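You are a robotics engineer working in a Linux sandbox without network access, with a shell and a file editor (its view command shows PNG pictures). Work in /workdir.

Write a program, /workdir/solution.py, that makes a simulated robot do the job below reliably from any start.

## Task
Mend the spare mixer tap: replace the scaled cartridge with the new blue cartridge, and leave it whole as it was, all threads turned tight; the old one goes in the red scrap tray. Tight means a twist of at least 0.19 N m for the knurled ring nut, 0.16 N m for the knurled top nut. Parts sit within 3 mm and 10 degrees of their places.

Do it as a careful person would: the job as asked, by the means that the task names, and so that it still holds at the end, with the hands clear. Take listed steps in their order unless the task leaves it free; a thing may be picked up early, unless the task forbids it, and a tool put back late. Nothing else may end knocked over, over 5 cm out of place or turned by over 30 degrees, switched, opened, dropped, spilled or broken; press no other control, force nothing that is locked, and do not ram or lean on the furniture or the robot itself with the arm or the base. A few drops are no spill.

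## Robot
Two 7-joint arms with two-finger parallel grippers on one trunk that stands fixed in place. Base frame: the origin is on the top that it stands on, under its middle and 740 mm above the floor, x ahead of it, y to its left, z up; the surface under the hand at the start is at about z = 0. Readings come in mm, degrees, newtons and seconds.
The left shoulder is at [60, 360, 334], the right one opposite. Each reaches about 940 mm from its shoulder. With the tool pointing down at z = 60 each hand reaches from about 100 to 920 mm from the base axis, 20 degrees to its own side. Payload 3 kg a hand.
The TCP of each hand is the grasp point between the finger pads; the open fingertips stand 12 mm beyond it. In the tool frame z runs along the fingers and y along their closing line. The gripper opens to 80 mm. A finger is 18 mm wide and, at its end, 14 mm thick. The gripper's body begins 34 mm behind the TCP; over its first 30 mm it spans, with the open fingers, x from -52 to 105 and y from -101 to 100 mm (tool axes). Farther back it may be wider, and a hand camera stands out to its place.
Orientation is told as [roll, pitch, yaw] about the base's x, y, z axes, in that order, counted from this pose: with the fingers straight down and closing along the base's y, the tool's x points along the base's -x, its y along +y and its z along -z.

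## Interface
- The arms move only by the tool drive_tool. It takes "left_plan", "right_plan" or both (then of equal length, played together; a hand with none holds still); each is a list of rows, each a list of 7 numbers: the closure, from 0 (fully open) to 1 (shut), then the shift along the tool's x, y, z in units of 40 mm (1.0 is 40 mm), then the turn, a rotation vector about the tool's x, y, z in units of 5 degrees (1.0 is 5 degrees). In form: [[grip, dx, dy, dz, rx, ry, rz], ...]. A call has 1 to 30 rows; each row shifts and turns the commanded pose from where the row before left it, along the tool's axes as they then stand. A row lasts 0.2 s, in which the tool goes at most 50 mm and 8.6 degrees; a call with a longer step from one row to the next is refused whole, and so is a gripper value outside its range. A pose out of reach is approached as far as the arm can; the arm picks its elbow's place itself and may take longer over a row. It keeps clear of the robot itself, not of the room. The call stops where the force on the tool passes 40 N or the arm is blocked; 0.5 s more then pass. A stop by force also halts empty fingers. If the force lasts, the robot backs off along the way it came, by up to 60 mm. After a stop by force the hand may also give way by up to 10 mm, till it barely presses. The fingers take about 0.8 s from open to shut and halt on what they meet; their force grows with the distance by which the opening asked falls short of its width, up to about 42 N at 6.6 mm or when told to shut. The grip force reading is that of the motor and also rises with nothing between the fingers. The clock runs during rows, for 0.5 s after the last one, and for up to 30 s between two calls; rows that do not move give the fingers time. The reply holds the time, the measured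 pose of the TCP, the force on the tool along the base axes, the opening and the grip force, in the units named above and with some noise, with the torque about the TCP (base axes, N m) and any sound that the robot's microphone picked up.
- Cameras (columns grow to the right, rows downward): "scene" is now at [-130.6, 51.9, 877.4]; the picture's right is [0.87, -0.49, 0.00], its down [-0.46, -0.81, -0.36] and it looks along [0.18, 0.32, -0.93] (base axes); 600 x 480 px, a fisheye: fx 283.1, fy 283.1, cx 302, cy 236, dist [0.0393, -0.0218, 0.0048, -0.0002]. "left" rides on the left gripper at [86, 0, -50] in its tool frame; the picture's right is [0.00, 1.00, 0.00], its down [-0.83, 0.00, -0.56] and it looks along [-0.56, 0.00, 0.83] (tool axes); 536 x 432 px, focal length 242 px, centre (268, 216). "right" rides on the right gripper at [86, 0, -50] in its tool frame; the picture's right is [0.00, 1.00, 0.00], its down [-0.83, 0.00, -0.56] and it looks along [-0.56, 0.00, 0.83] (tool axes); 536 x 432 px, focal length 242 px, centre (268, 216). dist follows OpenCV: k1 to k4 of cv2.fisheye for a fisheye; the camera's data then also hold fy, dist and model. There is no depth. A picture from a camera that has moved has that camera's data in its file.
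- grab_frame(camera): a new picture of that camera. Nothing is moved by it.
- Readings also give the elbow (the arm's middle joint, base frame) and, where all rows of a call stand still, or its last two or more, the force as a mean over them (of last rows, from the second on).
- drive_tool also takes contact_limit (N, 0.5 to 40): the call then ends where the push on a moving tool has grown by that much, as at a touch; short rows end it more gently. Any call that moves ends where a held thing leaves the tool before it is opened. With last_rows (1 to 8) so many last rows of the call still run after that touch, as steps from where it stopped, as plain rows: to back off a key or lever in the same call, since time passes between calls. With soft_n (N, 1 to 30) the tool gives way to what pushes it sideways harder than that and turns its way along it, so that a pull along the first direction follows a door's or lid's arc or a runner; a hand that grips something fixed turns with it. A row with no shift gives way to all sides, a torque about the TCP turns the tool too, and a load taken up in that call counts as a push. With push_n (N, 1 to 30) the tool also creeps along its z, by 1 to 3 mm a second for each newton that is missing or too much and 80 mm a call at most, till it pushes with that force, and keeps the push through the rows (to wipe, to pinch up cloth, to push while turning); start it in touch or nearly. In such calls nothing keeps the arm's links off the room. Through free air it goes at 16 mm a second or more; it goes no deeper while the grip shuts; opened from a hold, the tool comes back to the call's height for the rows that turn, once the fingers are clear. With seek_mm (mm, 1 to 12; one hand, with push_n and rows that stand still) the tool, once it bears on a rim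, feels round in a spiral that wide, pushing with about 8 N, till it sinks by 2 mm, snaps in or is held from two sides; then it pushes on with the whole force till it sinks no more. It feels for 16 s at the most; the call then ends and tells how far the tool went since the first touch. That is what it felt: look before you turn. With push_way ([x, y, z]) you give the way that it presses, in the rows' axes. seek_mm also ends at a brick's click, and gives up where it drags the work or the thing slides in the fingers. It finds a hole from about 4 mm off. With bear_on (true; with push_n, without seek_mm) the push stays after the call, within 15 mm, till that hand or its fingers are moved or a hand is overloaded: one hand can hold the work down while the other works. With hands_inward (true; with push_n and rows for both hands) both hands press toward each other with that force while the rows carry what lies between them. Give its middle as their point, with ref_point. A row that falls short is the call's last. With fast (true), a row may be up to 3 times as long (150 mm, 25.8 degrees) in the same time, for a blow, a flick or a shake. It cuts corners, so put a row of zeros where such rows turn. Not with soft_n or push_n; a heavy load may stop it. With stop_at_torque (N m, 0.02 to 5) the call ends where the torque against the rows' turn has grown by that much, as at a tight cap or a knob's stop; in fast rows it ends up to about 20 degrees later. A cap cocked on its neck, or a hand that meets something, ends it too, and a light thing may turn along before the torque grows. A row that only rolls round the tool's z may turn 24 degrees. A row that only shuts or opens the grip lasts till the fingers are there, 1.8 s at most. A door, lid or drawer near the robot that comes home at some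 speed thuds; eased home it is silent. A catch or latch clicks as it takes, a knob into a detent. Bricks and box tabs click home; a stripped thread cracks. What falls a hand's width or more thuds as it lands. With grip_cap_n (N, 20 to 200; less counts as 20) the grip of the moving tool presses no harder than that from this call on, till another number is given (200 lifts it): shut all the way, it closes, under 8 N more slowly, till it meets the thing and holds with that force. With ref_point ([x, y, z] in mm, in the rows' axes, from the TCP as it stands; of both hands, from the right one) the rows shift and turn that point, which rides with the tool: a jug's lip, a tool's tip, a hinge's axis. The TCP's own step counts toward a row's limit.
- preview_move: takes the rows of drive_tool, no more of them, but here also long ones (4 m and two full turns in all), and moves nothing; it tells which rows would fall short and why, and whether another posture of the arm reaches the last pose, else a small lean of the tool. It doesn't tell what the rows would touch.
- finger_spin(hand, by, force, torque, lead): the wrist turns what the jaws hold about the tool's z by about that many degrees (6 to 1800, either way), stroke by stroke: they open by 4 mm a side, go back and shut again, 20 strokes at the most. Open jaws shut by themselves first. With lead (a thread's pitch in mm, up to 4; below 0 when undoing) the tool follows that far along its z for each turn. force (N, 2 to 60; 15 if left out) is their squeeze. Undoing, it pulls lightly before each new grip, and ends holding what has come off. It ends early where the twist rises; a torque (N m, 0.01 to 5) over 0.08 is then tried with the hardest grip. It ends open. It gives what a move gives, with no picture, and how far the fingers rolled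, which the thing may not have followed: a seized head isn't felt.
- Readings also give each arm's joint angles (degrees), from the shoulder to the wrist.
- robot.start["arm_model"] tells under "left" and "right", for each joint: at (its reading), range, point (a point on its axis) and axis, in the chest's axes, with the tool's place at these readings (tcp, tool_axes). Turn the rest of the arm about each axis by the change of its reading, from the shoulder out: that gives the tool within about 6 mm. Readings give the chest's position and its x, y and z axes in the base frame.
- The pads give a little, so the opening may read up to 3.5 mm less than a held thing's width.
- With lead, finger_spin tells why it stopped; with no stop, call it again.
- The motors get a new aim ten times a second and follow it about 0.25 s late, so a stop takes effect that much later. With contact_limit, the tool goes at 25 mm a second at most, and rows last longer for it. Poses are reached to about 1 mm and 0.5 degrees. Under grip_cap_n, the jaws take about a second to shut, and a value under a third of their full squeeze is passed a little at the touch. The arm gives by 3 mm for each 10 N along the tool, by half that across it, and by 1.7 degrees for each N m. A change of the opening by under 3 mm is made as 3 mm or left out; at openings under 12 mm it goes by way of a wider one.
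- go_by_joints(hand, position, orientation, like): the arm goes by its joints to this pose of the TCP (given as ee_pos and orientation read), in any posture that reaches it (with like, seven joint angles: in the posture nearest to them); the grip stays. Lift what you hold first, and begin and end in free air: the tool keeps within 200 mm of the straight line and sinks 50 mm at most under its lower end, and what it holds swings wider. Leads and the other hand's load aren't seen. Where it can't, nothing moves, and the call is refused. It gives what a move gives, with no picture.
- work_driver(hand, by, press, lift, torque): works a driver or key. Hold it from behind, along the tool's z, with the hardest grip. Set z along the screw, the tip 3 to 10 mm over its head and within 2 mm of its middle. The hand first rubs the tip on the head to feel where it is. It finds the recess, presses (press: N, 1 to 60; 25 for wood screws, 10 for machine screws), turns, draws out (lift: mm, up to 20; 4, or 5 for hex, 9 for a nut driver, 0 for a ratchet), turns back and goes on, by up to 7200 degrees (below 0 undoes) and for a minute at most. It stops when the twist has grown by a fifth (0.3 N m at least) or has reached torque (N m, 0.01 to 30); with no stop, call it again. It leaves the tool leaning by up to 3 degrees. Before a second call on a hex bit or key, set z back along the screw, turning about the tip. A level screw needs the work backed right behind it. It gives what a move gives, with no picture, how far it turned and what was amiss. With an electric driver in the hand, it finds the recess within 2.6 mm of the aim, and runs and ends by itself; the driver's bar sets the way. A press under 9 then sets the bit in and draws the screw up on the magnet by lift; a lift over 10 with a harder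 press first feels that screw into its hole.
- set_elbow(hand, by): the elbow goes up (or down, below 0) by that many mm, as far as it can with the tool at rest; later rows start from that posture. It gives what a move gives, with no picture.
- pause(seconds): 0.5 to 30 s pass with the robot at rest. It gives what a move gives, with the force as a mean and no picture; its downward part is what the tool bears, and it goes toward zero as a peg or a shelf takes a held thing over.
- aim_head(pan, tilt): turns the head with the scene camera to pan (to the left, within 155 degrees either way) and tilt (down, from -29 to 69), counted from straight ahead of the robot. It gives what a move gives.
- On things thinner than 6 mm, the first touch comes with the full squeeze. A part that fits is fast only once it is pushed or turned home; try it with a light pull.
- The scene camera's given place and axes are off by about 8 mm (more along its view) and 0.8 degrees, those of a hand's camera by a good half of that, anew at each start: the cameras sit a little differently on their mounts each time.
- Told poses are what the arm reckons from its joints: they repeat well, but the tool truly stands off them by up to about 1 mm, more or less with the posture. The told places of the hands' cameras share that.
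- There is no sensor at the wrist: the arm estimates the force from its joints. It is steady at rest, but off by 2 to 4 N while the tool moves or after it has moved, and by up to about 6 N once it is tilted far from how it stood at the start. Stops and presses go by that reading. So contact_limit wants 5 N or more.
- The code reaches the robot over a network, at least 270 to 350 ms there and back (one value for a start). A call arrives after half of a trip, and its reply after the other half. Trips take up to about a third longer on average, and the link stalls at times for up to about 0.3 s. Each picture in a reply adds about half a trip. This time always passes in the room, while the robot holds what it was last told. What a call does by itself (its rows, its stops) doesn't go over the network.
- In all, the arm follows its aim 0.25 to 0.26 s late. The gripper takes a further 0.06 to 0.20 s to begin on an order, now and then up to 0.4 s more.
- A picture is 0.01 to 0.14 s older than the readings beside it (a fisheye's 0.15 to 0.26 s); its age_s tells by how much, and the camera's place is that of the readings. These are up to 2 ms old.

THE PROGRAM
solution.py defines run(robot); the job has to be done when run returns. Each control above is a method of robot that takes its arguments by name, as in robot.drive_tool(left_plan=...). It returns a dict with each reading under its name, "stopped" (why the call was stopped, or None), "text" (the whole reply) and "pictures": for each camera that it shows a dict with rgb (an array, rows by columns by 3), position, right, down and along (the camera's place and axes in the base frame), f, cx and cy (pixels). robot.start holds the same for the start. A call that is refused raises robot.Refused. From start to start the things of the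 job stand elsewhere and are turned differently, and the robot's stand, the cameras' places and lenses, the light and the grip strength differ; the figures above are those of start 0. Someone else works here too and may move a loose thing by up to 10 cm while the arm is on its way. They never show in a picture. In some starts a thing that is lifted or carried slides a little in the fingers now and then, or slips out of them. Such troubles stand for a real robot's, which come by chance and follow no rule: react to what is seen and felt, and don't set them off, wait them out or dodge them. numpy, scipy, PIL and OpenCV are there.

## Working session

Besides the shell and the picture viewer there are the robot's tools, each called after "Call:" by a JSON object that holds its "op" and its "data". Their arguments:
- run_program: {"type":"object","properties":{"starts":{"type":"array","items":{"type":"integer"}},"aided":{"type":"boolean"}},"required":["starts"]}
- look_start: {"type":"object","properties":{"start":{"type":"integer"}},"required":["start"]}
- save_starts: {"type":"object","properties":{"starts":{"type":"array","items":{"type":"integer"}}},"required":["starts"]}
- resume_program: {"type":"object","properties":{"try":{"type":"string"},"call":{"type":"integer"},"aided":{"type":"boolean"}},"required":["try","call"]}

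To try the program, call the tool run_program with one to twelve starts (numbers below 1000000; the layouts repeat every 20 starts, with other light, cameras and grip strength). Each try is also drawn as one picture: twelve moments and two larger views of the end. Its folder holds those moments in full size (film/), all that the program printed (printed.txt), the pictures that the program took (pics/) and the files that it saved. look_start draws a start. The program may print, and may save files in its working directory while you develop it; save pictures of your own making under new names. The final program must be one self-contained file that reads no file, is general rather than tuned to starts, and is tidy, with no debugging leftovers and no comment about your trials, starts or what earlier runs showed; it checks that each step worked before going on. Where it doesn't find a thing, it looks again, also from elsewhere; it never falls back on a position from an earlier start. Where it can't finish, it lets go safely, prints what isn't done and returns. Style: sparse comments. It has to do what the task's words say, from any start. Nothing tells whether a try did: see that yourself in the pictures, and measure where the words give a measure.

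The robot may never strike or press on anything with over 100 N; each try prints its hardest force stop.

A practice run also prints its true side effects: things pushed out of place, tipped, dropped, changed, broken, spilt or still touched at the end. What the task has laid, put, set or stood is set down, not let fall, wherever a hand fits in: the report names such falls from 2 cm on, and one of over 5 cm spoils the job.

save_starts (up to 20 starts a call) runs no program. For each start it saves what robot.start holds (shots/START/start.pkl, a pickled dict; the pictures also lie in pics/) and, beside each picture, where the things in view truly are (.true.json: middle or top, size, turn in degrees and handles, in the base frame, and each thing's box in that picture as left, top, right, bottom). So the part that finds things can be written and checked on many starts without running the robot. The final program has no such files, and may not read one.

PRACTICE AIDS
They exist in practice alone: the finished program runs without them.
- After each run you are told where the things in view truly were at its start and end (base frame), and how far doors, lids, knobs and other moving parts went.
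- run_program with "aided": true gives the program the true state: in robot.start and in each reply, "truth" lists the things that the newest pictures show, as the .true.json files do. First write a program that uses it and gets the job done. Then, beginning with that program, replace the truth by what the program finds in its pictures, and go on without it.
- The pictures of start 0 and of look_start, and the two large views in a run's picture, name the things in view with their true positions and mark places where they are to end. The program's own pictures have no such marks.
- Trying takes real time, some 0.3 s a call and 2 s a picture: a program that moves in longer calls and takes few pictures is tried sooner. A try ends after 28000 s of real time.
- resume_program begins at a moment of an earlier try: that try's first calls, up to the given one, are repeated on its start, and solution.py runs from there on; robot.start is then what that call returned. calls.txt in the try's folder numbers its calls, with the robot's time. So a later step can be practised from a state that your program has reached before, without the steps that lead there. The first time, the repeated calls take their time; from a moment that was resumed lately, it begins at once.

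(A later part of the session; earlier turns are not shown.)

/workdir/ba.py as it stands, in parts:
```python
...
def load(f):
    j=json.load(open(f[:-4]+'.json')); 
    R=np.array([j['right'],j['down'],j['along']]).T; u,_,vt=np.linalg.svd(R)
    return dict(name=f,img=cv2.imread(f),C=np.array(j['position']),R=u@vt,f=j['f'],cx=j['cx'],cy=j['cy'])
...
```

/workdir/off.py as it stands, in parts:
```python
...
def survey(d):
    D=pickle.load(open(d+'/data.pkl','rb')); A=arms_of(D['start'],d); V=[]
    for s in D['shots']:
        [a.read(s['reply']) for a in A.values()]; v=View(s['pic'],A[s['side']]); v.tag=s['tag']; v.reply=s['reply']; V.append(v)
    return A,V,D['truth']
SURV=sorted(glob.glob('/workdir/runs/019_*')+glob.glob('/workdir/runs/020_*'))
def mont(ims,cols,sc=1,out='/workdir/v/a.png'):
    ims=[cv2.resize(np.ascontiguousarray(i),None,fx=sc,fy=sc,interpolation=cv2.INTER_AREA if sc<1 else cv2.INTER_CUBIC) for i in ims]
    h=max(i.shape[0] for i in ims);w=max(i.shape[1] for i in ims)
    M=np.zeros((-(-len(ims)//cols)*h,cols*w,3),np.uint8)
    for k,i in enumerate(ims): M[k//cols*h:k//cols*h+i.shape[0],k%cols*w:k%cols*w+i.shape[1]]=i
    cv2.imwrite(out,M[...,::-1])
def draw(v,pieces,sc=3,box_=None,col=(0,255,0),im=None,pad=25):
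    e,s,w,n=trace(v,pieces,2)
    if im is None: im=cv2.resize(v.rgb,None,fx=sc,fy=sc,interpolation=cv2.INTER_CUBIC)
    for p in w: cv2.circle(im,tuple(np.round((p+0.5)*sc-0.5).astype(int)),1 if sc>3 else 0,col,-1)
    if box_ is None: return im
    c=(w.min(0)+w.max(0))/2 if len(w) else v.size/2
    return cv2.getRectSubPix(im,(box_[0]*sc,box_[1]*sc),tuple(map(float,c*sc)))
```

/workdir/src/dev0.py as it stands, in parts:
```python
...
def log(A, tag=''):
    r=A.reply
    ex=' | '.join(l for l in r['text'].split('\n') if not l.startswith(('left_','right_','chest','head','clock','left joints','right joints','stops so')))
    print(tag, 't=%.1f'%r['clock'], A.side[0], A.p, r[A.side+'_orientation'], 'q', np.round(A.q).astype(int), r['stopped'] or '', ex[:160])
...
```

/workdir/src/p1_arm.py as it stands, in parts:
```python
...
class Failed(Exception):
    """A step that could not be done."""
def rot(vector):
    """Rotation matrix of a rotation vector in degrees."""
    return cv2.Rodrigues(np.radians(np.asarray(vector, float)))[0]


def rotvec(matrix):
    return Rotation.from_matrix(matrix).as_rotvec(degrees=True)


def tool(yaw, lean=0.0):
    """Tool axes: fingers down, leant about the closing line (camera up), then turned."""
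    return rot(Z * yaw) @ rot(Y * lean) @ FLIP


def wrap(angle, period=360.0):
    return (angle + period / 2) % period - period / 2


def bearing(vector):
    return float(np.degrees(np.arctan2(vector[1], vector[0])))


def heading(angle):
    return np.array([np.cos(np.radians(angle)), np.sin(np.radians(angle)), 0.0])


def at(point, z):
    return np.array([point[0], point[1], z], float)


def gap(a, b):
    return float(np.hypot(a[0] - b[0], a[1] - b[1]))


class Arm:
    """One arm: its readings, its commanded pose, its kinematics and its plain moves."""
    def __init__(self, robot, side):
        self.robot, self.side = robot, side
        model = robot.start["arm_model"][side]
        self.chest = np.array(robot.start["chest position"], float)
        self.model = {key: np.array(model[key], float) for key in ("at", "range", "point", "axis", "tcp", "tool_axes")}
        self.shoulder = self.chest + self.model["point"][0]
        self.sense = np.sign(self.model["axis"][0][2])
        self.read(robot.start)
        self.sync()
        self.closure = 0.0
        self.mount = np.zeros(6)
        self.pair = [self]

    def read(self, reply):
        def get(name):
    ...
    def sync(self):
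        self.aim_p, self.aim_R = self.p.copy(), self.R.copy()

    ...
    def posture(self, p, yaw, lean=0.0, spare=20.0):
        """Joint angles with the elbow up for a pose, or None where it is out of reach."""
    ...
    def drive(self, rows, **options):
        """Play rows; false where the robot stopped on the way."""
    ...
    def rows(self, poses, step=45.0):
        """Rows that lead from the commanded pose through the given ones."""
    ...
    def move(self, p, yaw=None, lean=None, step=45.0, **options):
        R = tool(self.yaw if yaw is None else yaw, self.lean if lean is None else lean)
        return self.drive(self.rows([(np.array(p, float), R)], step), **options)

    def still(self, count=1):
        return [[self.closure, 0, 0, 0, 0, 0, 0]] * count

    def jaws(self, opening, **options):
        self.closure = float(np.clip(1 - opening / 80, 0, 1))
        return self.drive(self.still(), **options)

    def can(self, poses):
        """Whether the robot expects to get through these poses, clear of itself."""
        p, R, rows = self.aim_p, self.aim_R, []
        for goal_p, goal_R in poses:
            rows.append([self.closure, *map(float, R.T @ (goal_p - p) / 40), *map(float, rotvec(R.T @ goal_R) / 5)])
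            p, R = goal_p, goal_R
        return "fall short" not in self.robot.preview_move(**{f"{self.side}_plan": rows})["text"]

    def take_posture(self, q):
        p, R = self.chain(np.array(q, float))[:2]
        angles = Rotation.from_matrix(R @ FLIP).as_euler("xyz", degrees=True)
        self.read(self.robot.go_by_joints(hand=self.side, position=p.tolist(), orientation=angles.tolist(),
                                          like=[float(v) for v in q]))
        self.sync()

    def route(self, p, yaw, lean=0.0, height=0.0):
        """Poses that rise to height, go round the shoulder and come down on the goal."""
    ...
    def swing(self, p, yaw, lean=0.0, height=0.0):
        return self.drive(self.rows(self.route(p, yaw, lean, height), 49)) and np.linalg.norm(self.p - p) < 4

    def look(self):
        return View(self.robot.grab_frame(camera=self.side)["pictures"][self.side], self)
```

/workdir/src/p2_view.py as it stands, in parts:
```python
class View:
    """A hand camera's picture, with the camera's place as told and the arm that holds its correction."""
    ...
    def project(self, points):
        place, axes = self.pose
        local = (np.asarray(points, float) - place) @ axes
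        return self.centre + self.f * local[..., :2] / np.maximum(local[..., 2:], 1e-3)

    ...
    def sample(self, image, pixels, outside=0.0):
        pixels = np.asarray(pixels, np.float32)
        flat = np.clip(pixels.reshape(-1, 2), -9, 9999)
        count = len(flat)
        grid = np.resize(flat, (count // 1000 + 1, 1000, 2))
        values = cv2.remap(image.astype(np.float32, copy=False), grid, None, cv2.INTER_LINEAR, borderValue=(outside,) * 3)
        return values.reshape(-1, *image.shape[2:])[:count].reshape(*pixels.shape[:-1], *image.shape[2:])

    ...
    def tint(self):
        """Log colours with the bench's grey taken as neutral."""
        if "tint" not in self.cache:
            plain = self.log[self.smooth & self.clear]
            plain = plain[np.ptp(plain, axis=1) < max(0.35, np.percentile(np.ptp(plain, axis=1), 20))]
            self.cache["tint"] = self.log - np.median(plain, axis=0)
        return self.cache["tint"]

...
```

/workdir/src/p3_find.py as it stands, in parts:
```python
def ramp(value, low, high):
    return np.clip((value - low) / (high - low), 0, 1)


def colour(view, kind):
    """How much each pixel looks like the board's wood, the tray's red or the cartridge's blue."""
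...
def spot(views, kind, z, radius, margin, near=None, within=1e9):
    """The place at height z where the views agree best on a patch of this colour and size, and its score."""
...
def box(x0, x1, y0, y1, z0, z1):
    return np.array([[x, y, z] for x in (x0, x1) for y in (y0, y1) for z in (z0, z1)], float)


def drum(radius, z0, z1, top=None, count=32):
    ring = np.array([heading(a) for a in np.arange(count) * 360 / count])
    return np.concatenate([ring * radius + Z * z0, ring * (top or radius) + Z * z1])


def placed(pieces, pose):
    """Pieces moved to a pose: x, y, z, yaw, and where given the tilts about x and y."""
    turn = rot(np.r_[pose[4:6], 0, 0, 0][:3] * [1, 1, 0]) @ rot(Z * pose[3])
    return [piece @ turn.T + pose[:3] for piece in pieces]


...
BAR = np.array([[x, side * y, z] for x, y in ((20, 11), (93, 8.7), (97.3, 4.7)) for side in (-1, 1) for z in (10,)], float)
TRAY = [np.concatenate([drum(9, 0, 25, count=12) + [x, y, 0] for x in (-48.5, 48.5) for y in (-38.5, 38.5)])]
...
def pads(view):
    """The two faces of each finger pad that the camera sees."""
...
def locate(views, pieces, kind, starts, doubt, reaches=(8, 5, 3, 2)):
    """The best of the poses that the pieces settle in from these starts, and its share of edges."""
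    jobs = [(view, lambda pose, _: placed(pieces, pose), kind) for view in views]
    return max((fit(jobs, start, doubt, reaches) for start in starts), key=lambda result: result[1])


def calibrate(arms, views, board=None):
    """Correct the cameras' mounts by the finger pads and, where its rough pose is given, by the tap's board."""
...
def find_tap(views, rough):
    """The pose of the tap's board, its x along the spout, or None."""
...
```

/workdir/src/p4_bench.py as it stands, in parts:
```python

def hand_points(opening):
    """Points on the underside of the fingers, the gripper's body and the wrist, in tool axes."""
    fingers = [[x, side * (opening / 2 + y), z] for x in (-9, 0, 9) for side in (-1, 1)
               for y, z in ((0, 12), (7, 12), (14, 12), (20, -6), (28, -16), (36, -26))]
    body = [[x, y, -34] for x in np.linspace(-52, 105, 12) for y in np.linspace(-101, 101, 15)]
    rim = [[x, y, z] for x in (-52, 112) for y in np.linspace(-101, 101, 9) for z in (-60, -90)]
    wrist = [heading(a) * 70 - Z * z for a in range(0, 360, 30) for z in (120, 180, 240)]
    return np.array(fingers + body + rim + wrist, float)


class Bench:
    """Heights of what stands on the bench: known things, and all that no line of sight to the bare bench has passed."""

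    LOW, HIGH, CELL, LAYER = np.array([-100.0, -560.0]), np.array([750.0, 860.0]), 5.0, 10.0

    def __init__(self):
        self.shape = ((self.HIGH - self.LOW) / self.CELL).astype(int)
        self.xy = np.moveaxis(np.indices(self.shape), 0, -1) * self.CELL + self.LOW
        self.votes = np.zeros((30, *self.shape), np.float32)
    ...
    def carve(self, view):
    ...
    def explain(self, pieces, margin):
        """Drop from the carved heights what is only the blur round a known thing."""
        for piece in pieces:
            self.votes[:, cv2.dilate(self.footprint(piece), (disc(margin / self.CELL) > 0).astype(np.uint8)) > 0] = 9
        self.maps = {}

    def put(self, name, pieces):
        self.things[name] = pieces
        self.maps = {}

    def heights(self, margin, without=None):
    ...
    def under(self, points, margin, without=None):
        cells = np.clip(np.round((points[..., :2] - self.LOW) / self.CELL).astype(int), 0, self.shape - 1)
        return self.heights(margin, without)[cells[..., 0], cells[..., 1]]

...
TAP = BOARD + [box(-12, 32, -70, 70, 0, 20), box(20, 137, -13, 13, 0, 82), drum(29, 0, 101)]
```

Call:
{"op": "run_program", "data": {"starts": [1], "aided": true}}

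```text
start 1: the program ran to its end; ended at 21 s after 13 calls; force stops 0; side effects: none; picture: runs/021_start1/film.png
truly, at the start (base frame, mm): blue cartridge middle [155.0, 164.0, 36.0], turned 70.0 degrees; loose chrome lever middle [282.0, 85.0, 125.0], turned -90.0 degrees; chrome dome middle [282.0, 45.0, 103.0], turned -90.0 degrees; knurled top nut middle [282.0, 45.0, 141.0], turned -90.0 degrees; mend scrap top [282.0, 285.0, 4.0], turned -90.0 degrees; vent tube middle [462.0, -93.0, 51.0], turned 90.0 degrees; tap leaflet middle [529.0, 230.0, 133.0], turned -97.0 degrees; vent tube middle [462.0, -155.0, 51.0], turned 90.0 degrees; vent tube middle [462.0, -217.0, 51.0], turned 90.0 degrees; vent stand middle [462.0, -155.0, 23.0], turned -90.0 degrees; green baby bottle middle [357.0, -100.0, 55.0], turned -70.0 degrees; red scrap tray middle [282.0, 285.0, 13.0], turned -90.0 degrees; yellow baby bottle middle [357.0, -183.0, 55.0], turned -50.0 degrees
truly, at the end (base frame, mm): blue cartridge middle [155.0, 164.0, 36.0], turned 70.0 degrees; loose chrome lever middle [282.0, 85.0, 125.0], turned -90.0 degrees; chrome dome middle [282.0, 45.0, 103.0], turned -90.0 degrees; knurled top nut middle [282.0, 45.0, 141.0], turned -90.0 degrees; mend scrap top [282.0, 285.0, 4.0], turned -90.0 degrees; vent tube middle [462.0, -93.0, 51.0], turned 90.0 degrees; green baby bottle middle [357.0, -100.0, 55.0], turned -70.0 degrees; tap leaflet middle [529.0, 230.0, 133.0], turned -97.0 degrees; vent tube middle [462.0, -155.0, 51.0], turned 90.0 degrees; yellow hood middle [247.0, -93.0, 23.0], turned 90.0 degrees; yellow baby bottle middle [357.0, -183.0, 55.0], turned -50.0 degrees; red scrap tray middle [282.0, 285.0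, 13.0], turned -90.0 degrees; vent tube middle [462.0, -217.0, 51.0], turned 90.0 degrees; vent stand middle [462.0, -155.0, 23.0], turned -90.0 degrees; pink collar middle [247.0, -171.0, 10.0], turned 90.0 degrees; teat middle [247.0, -249.0, 19.0], turned 90.0 degrees
 t=3.1 r [339.2  20.1 339.2] [0.0, -0.1, 90.0] q [ 31 -14  22 132   6  61 -41]  
 t=6.6 l [339.7 269.8 359.7] [0.1, -50.3, -90.2] q [ 36 -65 -43 166  12  60 -85]  
 t=8.1 r [340.1  20.1 340. ] [0.0, -0.1, 90.0] q [ 31 -14  22 132   6  61 -41]  
 t=12.1 r [340.3  19.9 339.7] [-0.1, -0.2, 0.1] q [ 20 -16  31 132   9  62  46]  
 t=15.7 r [340.2  19.9 339.8] [-0.1, -0.1, -44.8] q [ 14 -16  37 132  11  62  90]  
 t=20.7 r [340.   20.3 340. ] [0.1, 0.0, 179.8] q [  41  -13   12  132    3   61 -129]
```

```bash
cd /workdir && cat > t3.py <<'EOF'
from off import *
A,V,T=survey(SURV[0]); L=A['left']; L.opening=80; ims=[]
H=pickle.load(open('runs/021_start1/hand.pkl','rb'))
vs=[View(p,L) for p,_,_ in H]; calibrate([L],vs); print(L.mount)
for v,(pic,p,R) in zip(vs,H):
    ax=1 if abs(R[0,1])>abs(R[0,0]) else 0
    z,u=np.mgrid[-230:30:0.5,-130:130:0.5]
    P=p+u[...,None]*R[:,ax]+z[...,None]*R[:,2]
    im=v.sample(v.rgb,v.project(P)).astype(np.uint8).copy()
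    for zz in range(-220,30,20): cv2.putText(im,str(zz),(0,int((zz+230)*2)),0,0.4,(0,255,0)); im[int((zz+230)*2),::4]=(0,255,0)
    for uu in range(-120,130,20): cv2.putText(im,str(uu),(int((uu+130)*2),10),0,0.4,(0,255,0)); im[::4,int((uu+130)*2)]=(0,255,0)
    ims.append(im)
mont([ims[0],ims[1],ims[3],vs[0].rgb,vs[2].rgb,vs[3].rgb],3)
EOF
python3 t3.py
```

```text
[ 2.85003412 -0.03574285  3.38649276  0.00933964  0.117685    0.12997984]
```

View /workdir/v/a.png

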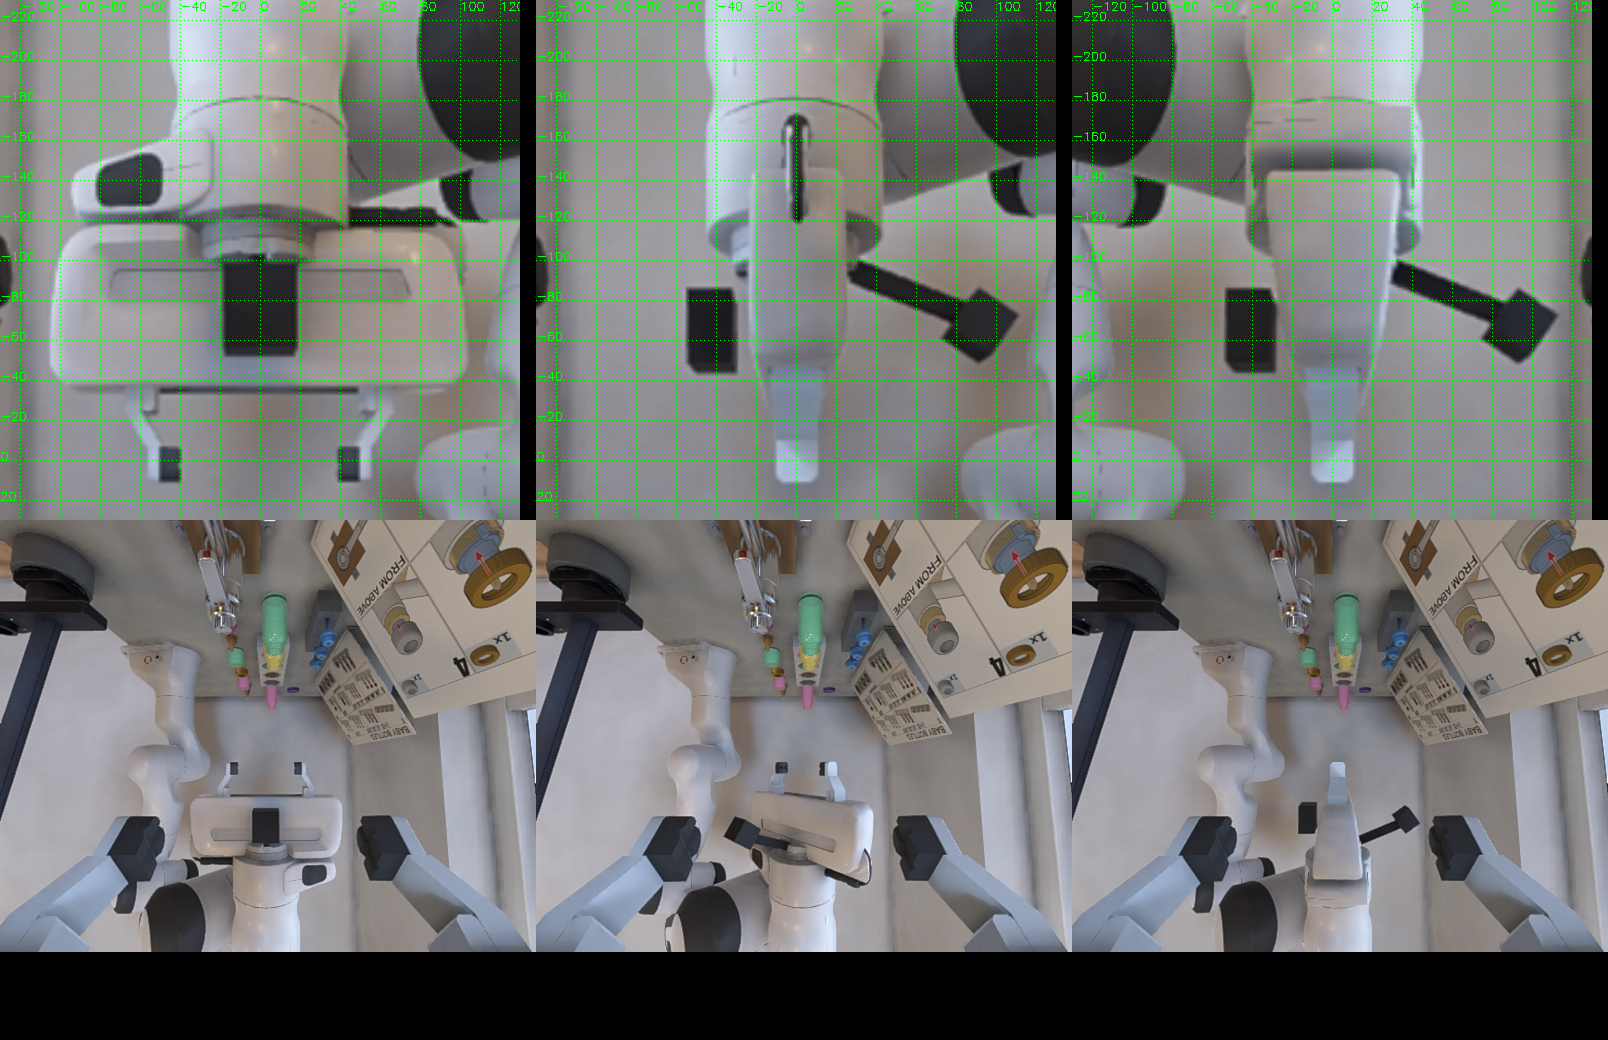

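```bash
cd /workdir
python3 - <<'EOF'
s=open('src/p4_bench.py').read()
i=s.index("class Bench:")
s='''

def hand_points(opening):
    """Points on the underside of the fingers, the palm, the camera and the wrist, in tool axes."""
    fingers = [[x, side * (opening / 2 + y), z] for x in (-10, 0, 10) for side in (-1, 1)
               for y, z in ((0, 12), (7, 12), (14, 12), (20, -8), (29, -20))]
    palm = [[x, y, z] for x, z in ((-32, -52), (-21, -34), (0, -34), (21, -34), (32, -52)) for y in np.linspace(-103, 103, 19)]
    cameras = [[x, y, z] for x, z in ((-53, -43), (-42, -43), (45, -70), (60, -65), (74, -56), (86, -48), (98, -50), (111, -66))
               for y in (-17, 0, 17)]
    wrist = [heading(a) * r - Z * z for a in range(0, 360, 20) for r, z in ((48, 100), (65, 170), (70, 250))]
    return np.array(fingers + palm + cameras + wrist, float)


'''+s[i:]
open('src/p4_bench.py','w').write(s)

s=open('src/p1_arm.py').read()
s=s.replace('''    def still(self, count=1):''','''    def settle(self, p, yaw=None, lean=None):
        """Go to a pose in free air and work off what the arm lacks of it."""
        R = tool(self.yaw if yaw is None else yaw, self.lean if lean is None else lean)
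        for _ in range(3):
            self.drive(self.rows([(p, R)]) + self.still(3))
            if np.linalg.norm(self.p - p) < 0.35 and np.linalg.norm(rotvec(self.R.T @ R)) < 0.4:
                break
            self.sync()

    def roll(self, angle, advance=0.0, rest=0):
        count = int(np.ceil(abs(angle) / 23))
        return self.drive([[self.closure, 0, 0, advance / count / 40, 0, 0, angle / count / 5]] * count + self.still(rest))

    def feel(self, p, step=1.5, limit=6.0):
        """Go gently toward p; true where something was touched on the way."""
        return not self.move(p, step=step, contact_limit=limit)

    def still(self, count=1):''')
s=s.replace('''        self.pair = [self]
''','''        self.pair = [self]
        self.load = None
''')
open('src/p1_arm.py','w').write(s)
EOF
cat > src/p5_parts.py <<'EOF'


class Part:
    """A loose part: its height in the tap, where and how wide it is gripped, its shape, and where it stands."""

    def __init__(self, name, seat, grip, width, pieces, kind=None):
        self.name, self.seat, self.grip, self.width, self.pieces, self.kind = name, seat, grip, width, pieces, kind
        self.pose = None
        self.offset, self.turn = np.zeros(3), np.eye(3)

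    def carried(self):
        """Its points in the axes of the tool that holds it."""
        points = np.concatenate([np.linspace(piece.mean(0), piece, 4).reshape(-1, 3) for piece in self.pieces])
        return points[::3] @ self.turn.T + self.offset


CARTRIDGE = [drum(17.3, 0, 33), drum(12.5, 33, 46)]
LEVER = [np.r_[BAR, BAR - Z * 6], drum(19, 0, 15)]
EOF
cat > src/p6_job.py <<'EOF'


class Mender:
    STROKE, TIGHT_END, LOOSE_END = 264.0, 92.0, -172.0
    PARKED = [-140, 15, 0, 110, 0, 55, 0]

    def __init__(self, robot):
        self.robot = robot
        self.left, self.right = self.arms = [Arm(robot, "left"), Arm(robot, "right")]
        self.left.pair = self.right.pair = self.arms
        self.bench = Bench()
        self.nut = Part("top nut", 133, 14, 23.3, [drum(12, 0, 15)])
        self.lever = Part("lever", 117, 13, 37.4, LEVER)
        self.dome = Part("dome", 89, 22, 50.5, [drum(25.5, 0, 27)])
        self.ring = Part("ring nut", 92, 14.5, 45.7, [drum(23, 0, 15)])
        self.old = Part("old cartridge", 71, 49.5, 24.8, CARTRIDGE + [drum(7, 46, 72)])
        self.new = Part("new cartridge", 71, 49.5, 24.8, CARTRIDGE + [drum(7, 46, 72)], "blue")

    # Looking round

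    def station(self, arm, azimuth, radius=430, z=400):
        arm.swing(at(arm.shoulder + heading(azimuth) * radius, z), azimuth, 25, 380)
        return arm.look()

    def park_left(self):
        self.left.swing(at(self.left.shoulder + heading(125) * 520, 380), 125, 0, 330)
        self.left.take_posture(self.PARKED)

    def survey(self):
        left, right = self.arms
        views = [self.station(right, 10)] + [self.station(left, azimuth) for azimuth in (-40, 0, 35, 70)]
        self.park_left()
        views += [self.station(right, azimuth) for azimuth in (38, 66)]
        calibrate(self.arms, views)
        rough, score = spot(views, "wood", 15, 58, 35, at([330, 100], 0), 300)
        azimuth = bearing(rough - right.shoulder)
        right.swing(at(right.shoulder + heading(55) * 500, 300), azimuth - 85, 0, 300)
        close = []
        for twist in (-175, -90, 0, 88):
            right.swing(at(rough, 230), azimuth - twist, 0, 230)
            close.append(right.look())
        tap = find_tap(close, rough)
        if tap is None:
            raise Failed("the tap was not found")
        self.tap = calibrate(self.arms, views + close, tap)
        self.axis, self.spout = at(self.tap, 0), self.tap[3]
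        self.azimuth = bearing(self.axis - right.shoulder)
        self.views = views + close
        for view in self.views:
            self.bench.carve(view)
        rough, score = spot(self.views, "red", 10, 55, 35)
        self.tray, _ = locate(self.views, TRAY, "red", [np.r_[rough, yaw] for yaw in (0, 45, 90, 135)], [10, 10, 0, 30], (10, 6, 3, 2))
        rough, score = spot(self.views, "blue", 25, 17, 22)
        self.new.pose, _ = locate(self.views, CARTRIDGE, "blue", [np.r_[rough, 0]], [8, 8, 0, 0], (6, 4, 2))
        for name, pieces in (("tap", placed(TAP, self.tap)), ("tray", placed(TRAY, self.tray)),
                             (self.new.name, placed(self.new.pieces, self.new.pose))):
            self.bench.put(name, pieces)
            self.bench.explain(pieces, 25)
        self.bench.put("spindle", placed([drum(26, 0, 148), box(0, 100, -14, 14, 0, 130)], self.tap))

    # Planning and travelling

    def go(self, arm, p, yaw, lean=0.0, check=False):
        """Travel to a pose over all that stands on the bench; with check, only tell whether that can be done."""
        if arm.posture(p, yaw, lean, spare=10) is None:
            if check:
                return False
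            raise Failed("a place is out of reach")
        points = hand_points(arm.opening)
        if arm.load:
            points = np.r_[points, arm.load.carried()]
        height = max(arm.aim_p[2], p[2])
        height += max(0.0, 15 - self.bench.room(arm.route(p, yaw, lean, height)[:-1], points, 10))
        if check:
            poses = arm.route(p, yaw, lean, height)
            return arm.can(poses[:-2][::len(poses) // 12 + 1] + poses[-2:])
        if not arm.swing(p, yaw, lean, height):
            raise Failed("the arm did not get where it was sent")
        return True

    def grasps(self, arm, p, part, yaws, leans=(0,), margins=(20, 15, 10, 5)):
        """The yaws and leans in which the open hand has room at p, the roomiest and most upright first."""
        points, options = hand_points(part.width + 16), []
        azimuth = bearing(p - arm.shoulder)
        for lean in leans:
            for yaw in yaws:
                pose = [(p, tool(yaw, lean))]
                margin = next((m for m in margins if self.bench.room(pose, points, m, part.name) > 5), 0)
                if margin and arm.posture(p, yaw, lean) is not None:
                    options.append((margin - 0.5 * abs(lean) - 0.02 * abs(wrap(yaw - azimuth)), yaw, lean))
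        return [option[1:] for option in sorted(options, reverse=True)]

    def free_place(self, arm, part, other=None):
        """A roomy place on the bench for the held part, and the tool's pose that sets it there."""
        bench = self.bench
        room = ndimage.distance_transform_edt(bench.heights(1) == 0) * bench.CELL
        tall = ndimage.distance_transform_edt(bench.heights(1) < 35) * bench.CELL
        cost = np.linalg.norm(bench.xy - self.axis[:2], axis=2) * 0.2 - np.minimum(room, part.width / 2 + 45) - 0.5 * np.minimum(tall, 120)
        cost[room < part.width / 2 + 15] = np.inf
        for hand in (arm, other or arm):
            reach = np.linalg.norm(bench.xy - hand.shoulder[:2], axis=2)
            cost[(reach < (380 if hand is self.right else 230)) | (reach > 740)] = np.inf
        cost += np.maximum(230 - np.linalg.norm(bench.xy - self.left.shoulder[:2], axis=2), 0)
        for _ in range(150):
            best = np.unravel_index(cost.argmin(), cost.shape)
            if not np.isfinite(cost[best]):
                break
            place = at(bench.xy[best], 0)
            cost[np.linalg.norm(bench.xy - place[:2], axis=2) < 17] = np.inf
            pose = self.setting(arm, part, place)
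            if pose:
                return pose
        raise Failed(f"there is no room for the {part.name}")

    def setting(self, arm, part, place, margins=(20, 15, 10), tries=3):
        """The tool's pose that stands the held part on a place, or None."""
        lean = arm.lean
        p = place + Z * part.grip
        for yaw, _ in self.grasps(arm, p, part, np.arange(0, 360, 15), [lean], margins):
            foot = part.carried() @ tool(yaw, lean).T + p
            if place[2] == 0 and self.bench.under(foot, 12).max() > 0:
                continue
            if self.go(arm, p, yaw, lean, check=True):
                return p, yaw, lean
            tries -= 1
            if not tries:
                break
        return None

    # Gripping and letting go

    def shut(self, arm, part, force=200):
        arm.jaws(0, grip_cap_n=force)
        return abs(arm.opening - part.width) < 2.5

    def hold(self, arm, part, place, yaw):
        """Note that the arm holds the part that stood at this place and yaw."""
        part.offset, part.turn = arm.aim_R.T @ (place - arm.aim_p), arm.aim_R.T @ rot(Z * yaw)
        arm.load, part.pose = part, None
        self.bench.put(part.name, [])

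    def set_down(self, arm, part, p, yaw, lean):
        self.go(arm, p + Z * 12, yaw, lean)
        arm.look()
        if not arm.feel(p - Z * 5) or abs(arm.p[2] - p[2]) > 4:
            raise Failed(f"the {part.name} did not come to rest")
        arm.jaws(part.width + 14)
        turn = arm.R @ part.turn
        part.pose = np.r_[at(arm.p + arm.R @ part.offset, p[2] - part.grip), bearing(turn[:, 0])]
        part.taken = (at(arm.p, p[2]), yaw, lean)
        arm.load = None
        self.bench.put(part.name, placed(part.pieces, part.pose))
        arm.look()
        arm.move(p + Z * 60, yaw, lean)
        arm.look()

    def pick_up(self, arm, part):
        p, yaw, lean = part.taken
        arm.jaws(part.width + 16)
        self.go(arm, p + Z * 60, yaw, lean)
        arm.look()
        arm.move(p + Z * 12, step=15)
        arm.settle(p, yaw, lean)
        arm.look()
        if not self.shut(arm, part):
            raise Failed(f"the {part.name} was missed")
        self.hold(arm, part, part.pose[:3], part.pose[3])
        arm.move(p + Z * 20, step=10)
        arm.look()

    def fetch_cartridge(self, arm, part, fitting):
        """Find a standing cartridge from close by and take it; true where the grasp will do for putting it in."""
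        place = part.pose[:3]
        views = self.views_of(arm, place)
        pose, share = locate(views, CARTRIDGE, part.kind, [part.pose], [5, 5, 0, 0], (8, 5, 3, 2))
        if part.kind:
            pose[3] = lug_angle(views, pose)
        print(part.name, pose, share)
        p = pose[:3] + Z * part.grip
        yaws = np.arange(0, 360, 10)
        good = [yaw for yaw in yaws if fitting and -170 < wrap(self.azimuth - (yaw + self.spout + 90 - pose[3]) + 45) - 45 < 85]
        options = [(*option, True) for option in self.grasps(arm, p, part, good, margins=(20, 15, 10))[:8]]
        options += [(*option, False) for option in self.grasps(arm, p, part, yaws, (0, 15, -15, 30, -30, 40))[:40]]
        for yaw, lean, fits in options:
            if self.go(arm, p, yaw, lean, check=True):
                part.pose, part.taken = pose, (p, yaw, lean)
                self.pick_up(arm, part)
                return fits
        raise Failed(f"the {part.name} cannot be reached")

    def views_of(self, arm, place, count=2):
        views, used = [], []
        azimuth = bearing(place - arm.shoulder)
        arm.jaws(80)
        for z, lean in ((170, 0), (170, 35), (240, 0), (240, 35)):
            for twist in (0, -90, 80, -45, 40, -170):
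                p, yaw = at(place, z), azimuth - twist
                if all(abs(wrap(yaw - other)) > 35 for other in used) and len(views) < count:
                    if self.bench.room([(p, tool(yaw, lean))], hand_points(80), 10) > 10 and self.go(arm, p, yaw, lean, check=True):
                        self.go(arm, p, yaw, lean)
                        arm.drive(arm.still(2))
                        views.append(arm.look())
                        used.append(yaw)
        return views

    # Work at the tap

    def over_tap(self, z, twist):
        self.go(self.right, at(self.axis, z), self.azimuth - twist)

    def feel_axis(self):
        """Find the tap's axis by gripping the top nut from two sides."""
        arm, nut = self.right, self.nut
        arm.jaws(nut.width + 14)
        self.over_tap(170, self.TIGHT_END)
        for twist in (self.TIGHT_END - 90, self.TIGHT_END):
            arm.roll(wrap(arm.yaw - self.azimuth + twist) + 0.01)
            arm.move(at(self.axis, 160))
            arm.settle(at(self.axis, nut.seat + nut.grip + 0.5), self.azimuth - twist)
            if not self.shut(arm, nut):
                raise Failed("the top nut was missed")
            arm.drive(arm.still(4))
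            across = arm.R[:, 1] * [1, 1, 0]
            self.axis = self.axis + across * (across @ (arm.p - self.axis))
            arm.jaws(nut.width + 14)
        print("axis", self.axis, self.tap)

    def unscrew(self, part, pitch, least, z):
        arm, yaw = self.right, self.azimuth - self.TIGHT_END
        advance = pitch * self.STROKE / 360
        for stroke in range(least + 5):
            arm.settle(at(self.axis, z), yaw)
            if not self.shut(arm, part):
                raise Failed(f"the {part.name} was missed")
            arm.roll(-self.STROKE, -advance, 2)
            if stroke + 1 >= least:
                before = arm.p[2]
                arm.drive(arm.rows([(arm.aim_p + Z * 3, arm.aim_R)]) + arm.still(3))
                if arm.p[2] - before > 2.0 and not arm.feel(arm.aim_p + Z * 14, 4, 10):
                    self.hold(arm, part, arm.aim_p - Z * part.grip, 0)
                    return
            arm.jaws(part.width + 12)
            z += advance if part is self.nut else 0
            arm.move(at(self.axis, z))
            arm.roll(self.STROKE)
        raise Failed(f"the {part.name} does not come off")

    def lift_off(self, part, yaw, facing):
        arm = self.right
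        arm.jaws(part.width + 14)
        self.go(arm, at(self.axis, 168), yaw)
        arm.settle(at(self.axis, part.seat + part.grip), yaw)
        if not self.shut(arm, part):
            raise Failed(f"the {part.name} was missed")
        self.hold(arm, part, at(self.axis, part.seat), facing)
        arm.look()
        if arm.feel(arm.aim_p + Z * 30, 5, 20):
            raise Failed(f"the {part.name} is stuck")

    def clear_tap(self, part):
        arm = self.right
        arm.move(at(self.axis, part.grip + (118 if part is self.old else 152)))
        arm.drive(arm.still(2))
        arm.look()

    def lay_aside(self, part):
        self.clear_tap(part)
        self.set_down(self.right, part, *self.free_place(self.right, part))

    def fit_on(self, part, yaw, entry, rest):
        """Lower the held part onto the tap: its foot meets the tap at entry and should sink to rest."""
        arm = self.right
        self.go(arm, at(self.axis, part.grip + (118 if part is self.new else 152)), yaw)
        arm.drive(arm.still(2))
        arm.look()
        arm.settle(at(self.axis, part.grip + entry + 4), yaw)
        touched = arm.feel(at(self.axis, part.grip + rest - 2.5), 2, 7)
        print(part.name, "foot", arm.p[2] - part.grip, touched)
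        arm.look()
        if arm.p[2] - part.grip > rest + 2:
            raise Failed(f"the {part.name} did not go on")

    def release(self, part):
        arm = self.right
        arm.jaws(part.width + 12)
        arm.load = None
        arm.move(at(self.axis, 172), lean=0)
        arm.look()

    def screw(self, part, pitch, strokes, lowest, force):
        arm, yaw = self.right, self.azimuth - self.LOOSE_END
        advance = pitch * self.STROKE / 360
        z = arm.p[2]
        for stroke in range(strokes):
            arm.roll(self.STROKE, advance, 3)
            arm.jaws(part.width + 12)
            z = max(z - advance, lowest)
            arm.move(at(self.axis, z), lean=0)
            arm.roll(-self.STROKE)
            arm.settle(at(self.axis, z), yaw)
            if not self.shut(arm, part, force):
                raise Failed(f"the {part.name} was missed")
        arm.load = None
        reply = arm.read(self.robot.finger_spin(hand="right", by=720, torque=0.3, lead=pitch, force=25))
        arm.sync()
        arm.closure = 1 - arm.opening / 80
        if "rose to the torque" not in reply["text"]:
            raise Failed(f"the {part.name} is not tight")
        self.release(part)

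    def bin_old(self, arm):
        turn = rot(Z * self.tray[3])
        for x, y in sorted(((x, y) for x in (-26, -13, 0, 13, 26) for y in (-16, 0, 16)), key=lambda xy: np.hypot(*xy)):
            pose = self.setting(arm, self.old, at(self.tray[:3] + turn @ [x, y, 0], 4), (20, 15, 10))
            if pose:
                return self.set_down(arm, self.old, *pose)
        raise Failed("the tray cannot be reached")

    def swap(self):
        left, right = self.arms
        far_tray, far_new = (gap(pose, right.shoulder) > 780 for pose in (self.tray, self.new.pose))
        if far_tray:
            self.set_down(right, self.old, *self.free_place(right, self.old, left))
        else:
            self.bin_old(right)
        if far_tray or far_new:
            self.go(right, at(right.shoulder + heading(10) * 430, 400), 10, 0)
            left.take_posture(left.posture(at(left.shoulder + heading(125) * 520, 380), 125))
            if far_tray:
                self.fetch_cartridge(left, self.old, False)
                self.bin_old(left)
            if far_new:
                self.fetch_cartridge(left, self.new, False)
                self.set_down(left, self.new, *self.free_place(left, self.new, right))
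            self.park_left()
        for _ in range(3):
            if self.fetch_cartridge(right, self.new, True):
                break
            self.set_down(right, self.new, *self.free_place(right, self.new))
        held = bearing((right.aim_R @ self.new.turn)[:, 0])
        self.fit_on(self.new, right.yaw + self.spout + 90 - held, 101, 71)
        self.release(self.new)

    def mend(self):
        right = self.right
        self.survey()
        self.feel_axis()
        self.unscrew(self.nut, 1.0, 5, 147.3)
        self.lay_aside(self.nut)
        self.lift_off(self.lever, self.spout, self.spout)
        self.lay_aside(self.lever)
        self.bench.put("spindle", placed([drum(26, 0, 143)], self.tap))
        self.lift_off(self.dome, self.azimuth, 0)
        self.lay_aside(self.dome)
        right.jaws(self.ring.width + 12)
        self.over_tap(168, self.TIGHT_END)
        self.unscrew(self.ring, 1.5, 4, 110.8)
        self.lay_aside(self.ring)
        self.bench.put("spindle", [])
        self.lift_off(self.old, self.azimuth, self.spout + 90)
        self.clear_tap(self.old)
        self.swap()
        self.bench.put("spindle", placed([drum(26, 0, 143)], self.tap))
        self.pick_up(right, self.ring)
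        self.fit_on(self.ring, self.azimuth - self.LOOSE_END, 106, 97)
        self.screw(self.ring, 1.5, 5, 111.8, 22)
        self.pick_up(right, self.dome)
        self.fit_on(self.dome, self.azimuth, 107, 89)
        self.release(self.dome)
        self.pick_up(right, self.lever)
        self.fit_on(self.lever, self.spout, 143, 117)
        self.release(self.lever)
        self.pick_up(right, self.nut)
        self.fit_on(self.nut, self.azimuth - self.LOOSE_END, 143, 137.5)
        self.screw(self.nut, 1.0, 6, 147.3, 200)
        right.jaws(80)
        self.over_tap(260, 0)
        right.look()


def run(robot):
    try:
        Mender(robot).mend()
    except Failed as trouble:
        print("Not done:", trouble)
EOF
cat >> src/p3_find.py <<'EOF'


def lug_angle(views, pose):
    """The bearing of the lug that stands out from the top of a cartridge's body."""
    angles = np.arange(0, 360, 2)
    ring = np.array([heading(angle) for angle in angles])
    total, seen = np.zeros((2, len(angles)))
    for view in views:
        blue = view.tint[..., 2] - view.tint[..., 0] - 0.3 * view.tint[..., 1]
        hull = cv2.convexHull(view.project(placed(CARTRIDGE, pose)[0]).astype(np.float32))
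        lug, beyond = (view.project(pose[:3] + ring * radius + Z * 31) for radius in (19.6, 25))
        body = np.median(view.sample(blue, view.project(pose[:3] + ring * 15 + Z * 33)))
        outside = np.array([-cv2.pointPolygonTest(hull, pixel.tolist(), True) for pixel in lug])
        weight = ramp(outside, 0.6, 1.8) * (view.sample(view.clear, beyond) > 0.99)
        ground = view.sample(blue, beyond)
        total += weight * np.clip((view.sample(blue, lug) - ground) / np.maximum(body - ground, 0.4), 0, 1)
        seen += weight
    bump = ndimage.gaussian_filter1d((total + 0.05) / (seen + 0.25), 3, mode="wrap")
    return float(angles[bump.argmax()])
EOF
cat > src/dev1.py <<'EOF'


import pickle, sys, traceback
np.set_printoptions(suppress=True, precision=2, linewidth=200)
NAMES = ('blue cartridge', 'lever', 'dome', 'top nut', 'ring nut', 'scaled', 'red scrap tray', 'old cartridge')
class Rec:
    def __init__(s, robot):
        s.r, s.start, s.Refused, s.log = robot, robot.start, robot.Refused, []
    def __getattr__(s, name):
        fn = getattr(s.r, name)
        def call(**kw):
            f, st = sys._getframe(1), []
            while f and f.f_code.co_name != 'run':
                n = f.f_code.co_name
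                if 'part' in f.f_locals and hasattr(f.f_locals['part'], 'name'): n += ':' + f.f_locals['part'].name
                st.append(n); f = f.f_back
            e = dict(call=name, kw=kw, stack=st[::-1]); s.log.append(e)
            r = fn(**kw)
            e['reply'] = {k: v for k, v in r.items() if k != 'pictures'}
            if name == 'grab_frame':
                p = dict(r['pictures'][kw['camera']]); p['rgb'] = cv2.imencode('.png', np.asarray(p['rgb']))[1]; e['pic'] = p
                e['mount'] = JOB[0].arms[kw['camera'] == 'right'].mount.copy()
            return r
        return call
JOB = []
_init, _run = Mender.__init__, run
def _new(self, robot):
    JOB.append(self); _init(self, robot)
Mender.__init__ = _new
def run(robot):
    rec = Rec(robot)
    try:
        _run(rec)
    except Exception:
        print(traceback.format_exc()[-900:])
    j = JOB[0]
    pickle.dump(dict(log=rec.log, start={k: v for k, v in robot.start.items() if k != 'pictures'},
                     state={k: getattr(j, k, None) for k in ('tap', 'axis', 'tray')}, heights=j.bench.heights(1)), open('log.pkl', 'wb'))
EOF
cat > t1.py <<'EOF'
from off import *
np.set_printoptions(suppress=True,linewidth=200,precision=2)
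M=pickle.load(open('mounts.pkl','rb'))
for k,d in enumerate(SURV):
    A,V,T=survey(d)
    for s,a in A.items(): a.mount=M[d][s]
    t=T['blue cartridge']; lug=t['yaw']-90; c=at(t['centre'],0)-heading(lug)*1.5
    W=[v for v in V if v.tag=='cart']; out=[]
    for pair in [W]+[W[i:i+2] for i in range(len(W)-1)]:
        p,s=locate(pair,CARTRIDGE,'blue',[np.r_[c+[3,-3,0],0]],[5,5,0,0])
        out.append('%.1f,%.1f %.2f %4.0f|'%(*(p[:2]-c[:2]),s,wrap(lug_angle(pair,p)-lug)))
    print(d[-3:],*out)
EOF
python3 t1.py
```

```text
t33 -0.5,7.6 0.49    0| -0.5,7.6 0.49    0|
t20 -0.4,-1.4 0.35   -1| -0.1,-1.4 0.40   -1| 3.4,-4.9 0.21   -1| -0.4,-1.4 0.27   -9| -0.5,-1.3 0.33    1|
t22 0.2,-0.1 0.51    0| 0.2,-0.1 0.51    0|
t23 -0.6,0.4 0.37    1| -0.7,0.4 0.41    3| -0.6,0.3 0.32  -45| -0.5,0.4 0.30    1| -0.6,0.3 0.40 -163|
t27 -0.2,-0.0 0.38    0| 0.2,-0.3 0.43   -2| 3.3,-4.0 0.22    8| -0.3,-0.5 0.31    0| -0.0,0.2 0.36    2|
t28 0.1,-0.5 0.29 -107| 0.1,-0.5 0.29 -107|
t30 0.6,-1.1 0.20   -3| 0.8,-1.0 0.20   -7| 1.0,-1.0 0.14   -3| 0.3,-5.5 0.18  -87| -0.0,-0.8 0.26  169|
t31 0.5,0.5 0.42    5| 0.5,0.5 0.42    5|
t36 -0.8,-0.7 0.33    0| -0.7,-0.9 0.32    0| 1.6,-4.8 0.22  -72| -0.8,-0.6 0.30 -176| -0.4,-0.6 0.35   -4|
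t38 0.4,-0.1 0.39   -1| 0.4,0.0 0.48   -3| 0.5,0.1 0.39   -1| 0.5,-0.2 0.31    1| 0.3,-0.3 0.33    1|
```

```bash
cd /workdir && cat > t1.py <<'EOF'
from off import *
np.set_printoptions(suppress=True,linewidth=200,precision=2)
M=pickle.load(open('mounts.pkl','rb')); ims=[]
for k,idx in ((0,(0,1)),(1,(1,2))):
    d=SURV[k]; A,V,T=survey(d); print(M[d])
    for s,a in A.items(): a.mount=M[d][s]
    t=T['blue cartridge']; lug=t['yaw']-90; c=at(t['centre'],0)-heading(lug)*1.5
    W=[v for v in V if v.tag=='cart']
    for i in idx:
        v=W[i]; P=placed(CARTRIDGE,np.r_[c,0]); ims.append(draw(v,P,4,(80,80)))
        v.rgb=(np.dstack([colour(v,'blue')]*3)*255).astype(np.uint8); ims.append(draw(v,P,4,(80,80)))
A,V,T=survey(SURV[0]); A['left'].mount=M[SURV[0]]['left']; v=V[3]
ims.append(draw(v,pads(v),2)[2*260:2*420,2*100:2*260]); ims.append(draw(v,pads(v),2)[2*260:2*420,2*300:2*460])
mont(ims,5)
EOF
python3 t1.py
```

```text
{'left': array([ 0.81,  4.79,  0.84,  0.91, -0.32,  0.04]), 'right': array([ 0.75, -0.24, -0.95, -0.25, -0.34, -0.55])}
{'left': array([-0.05,  1.5 ,  4.08,  0.01, -0.49, -0.71]), 'right': array([ 2.68,  0.78, -3.12,  0.44, -0.62, -0.04])}
```

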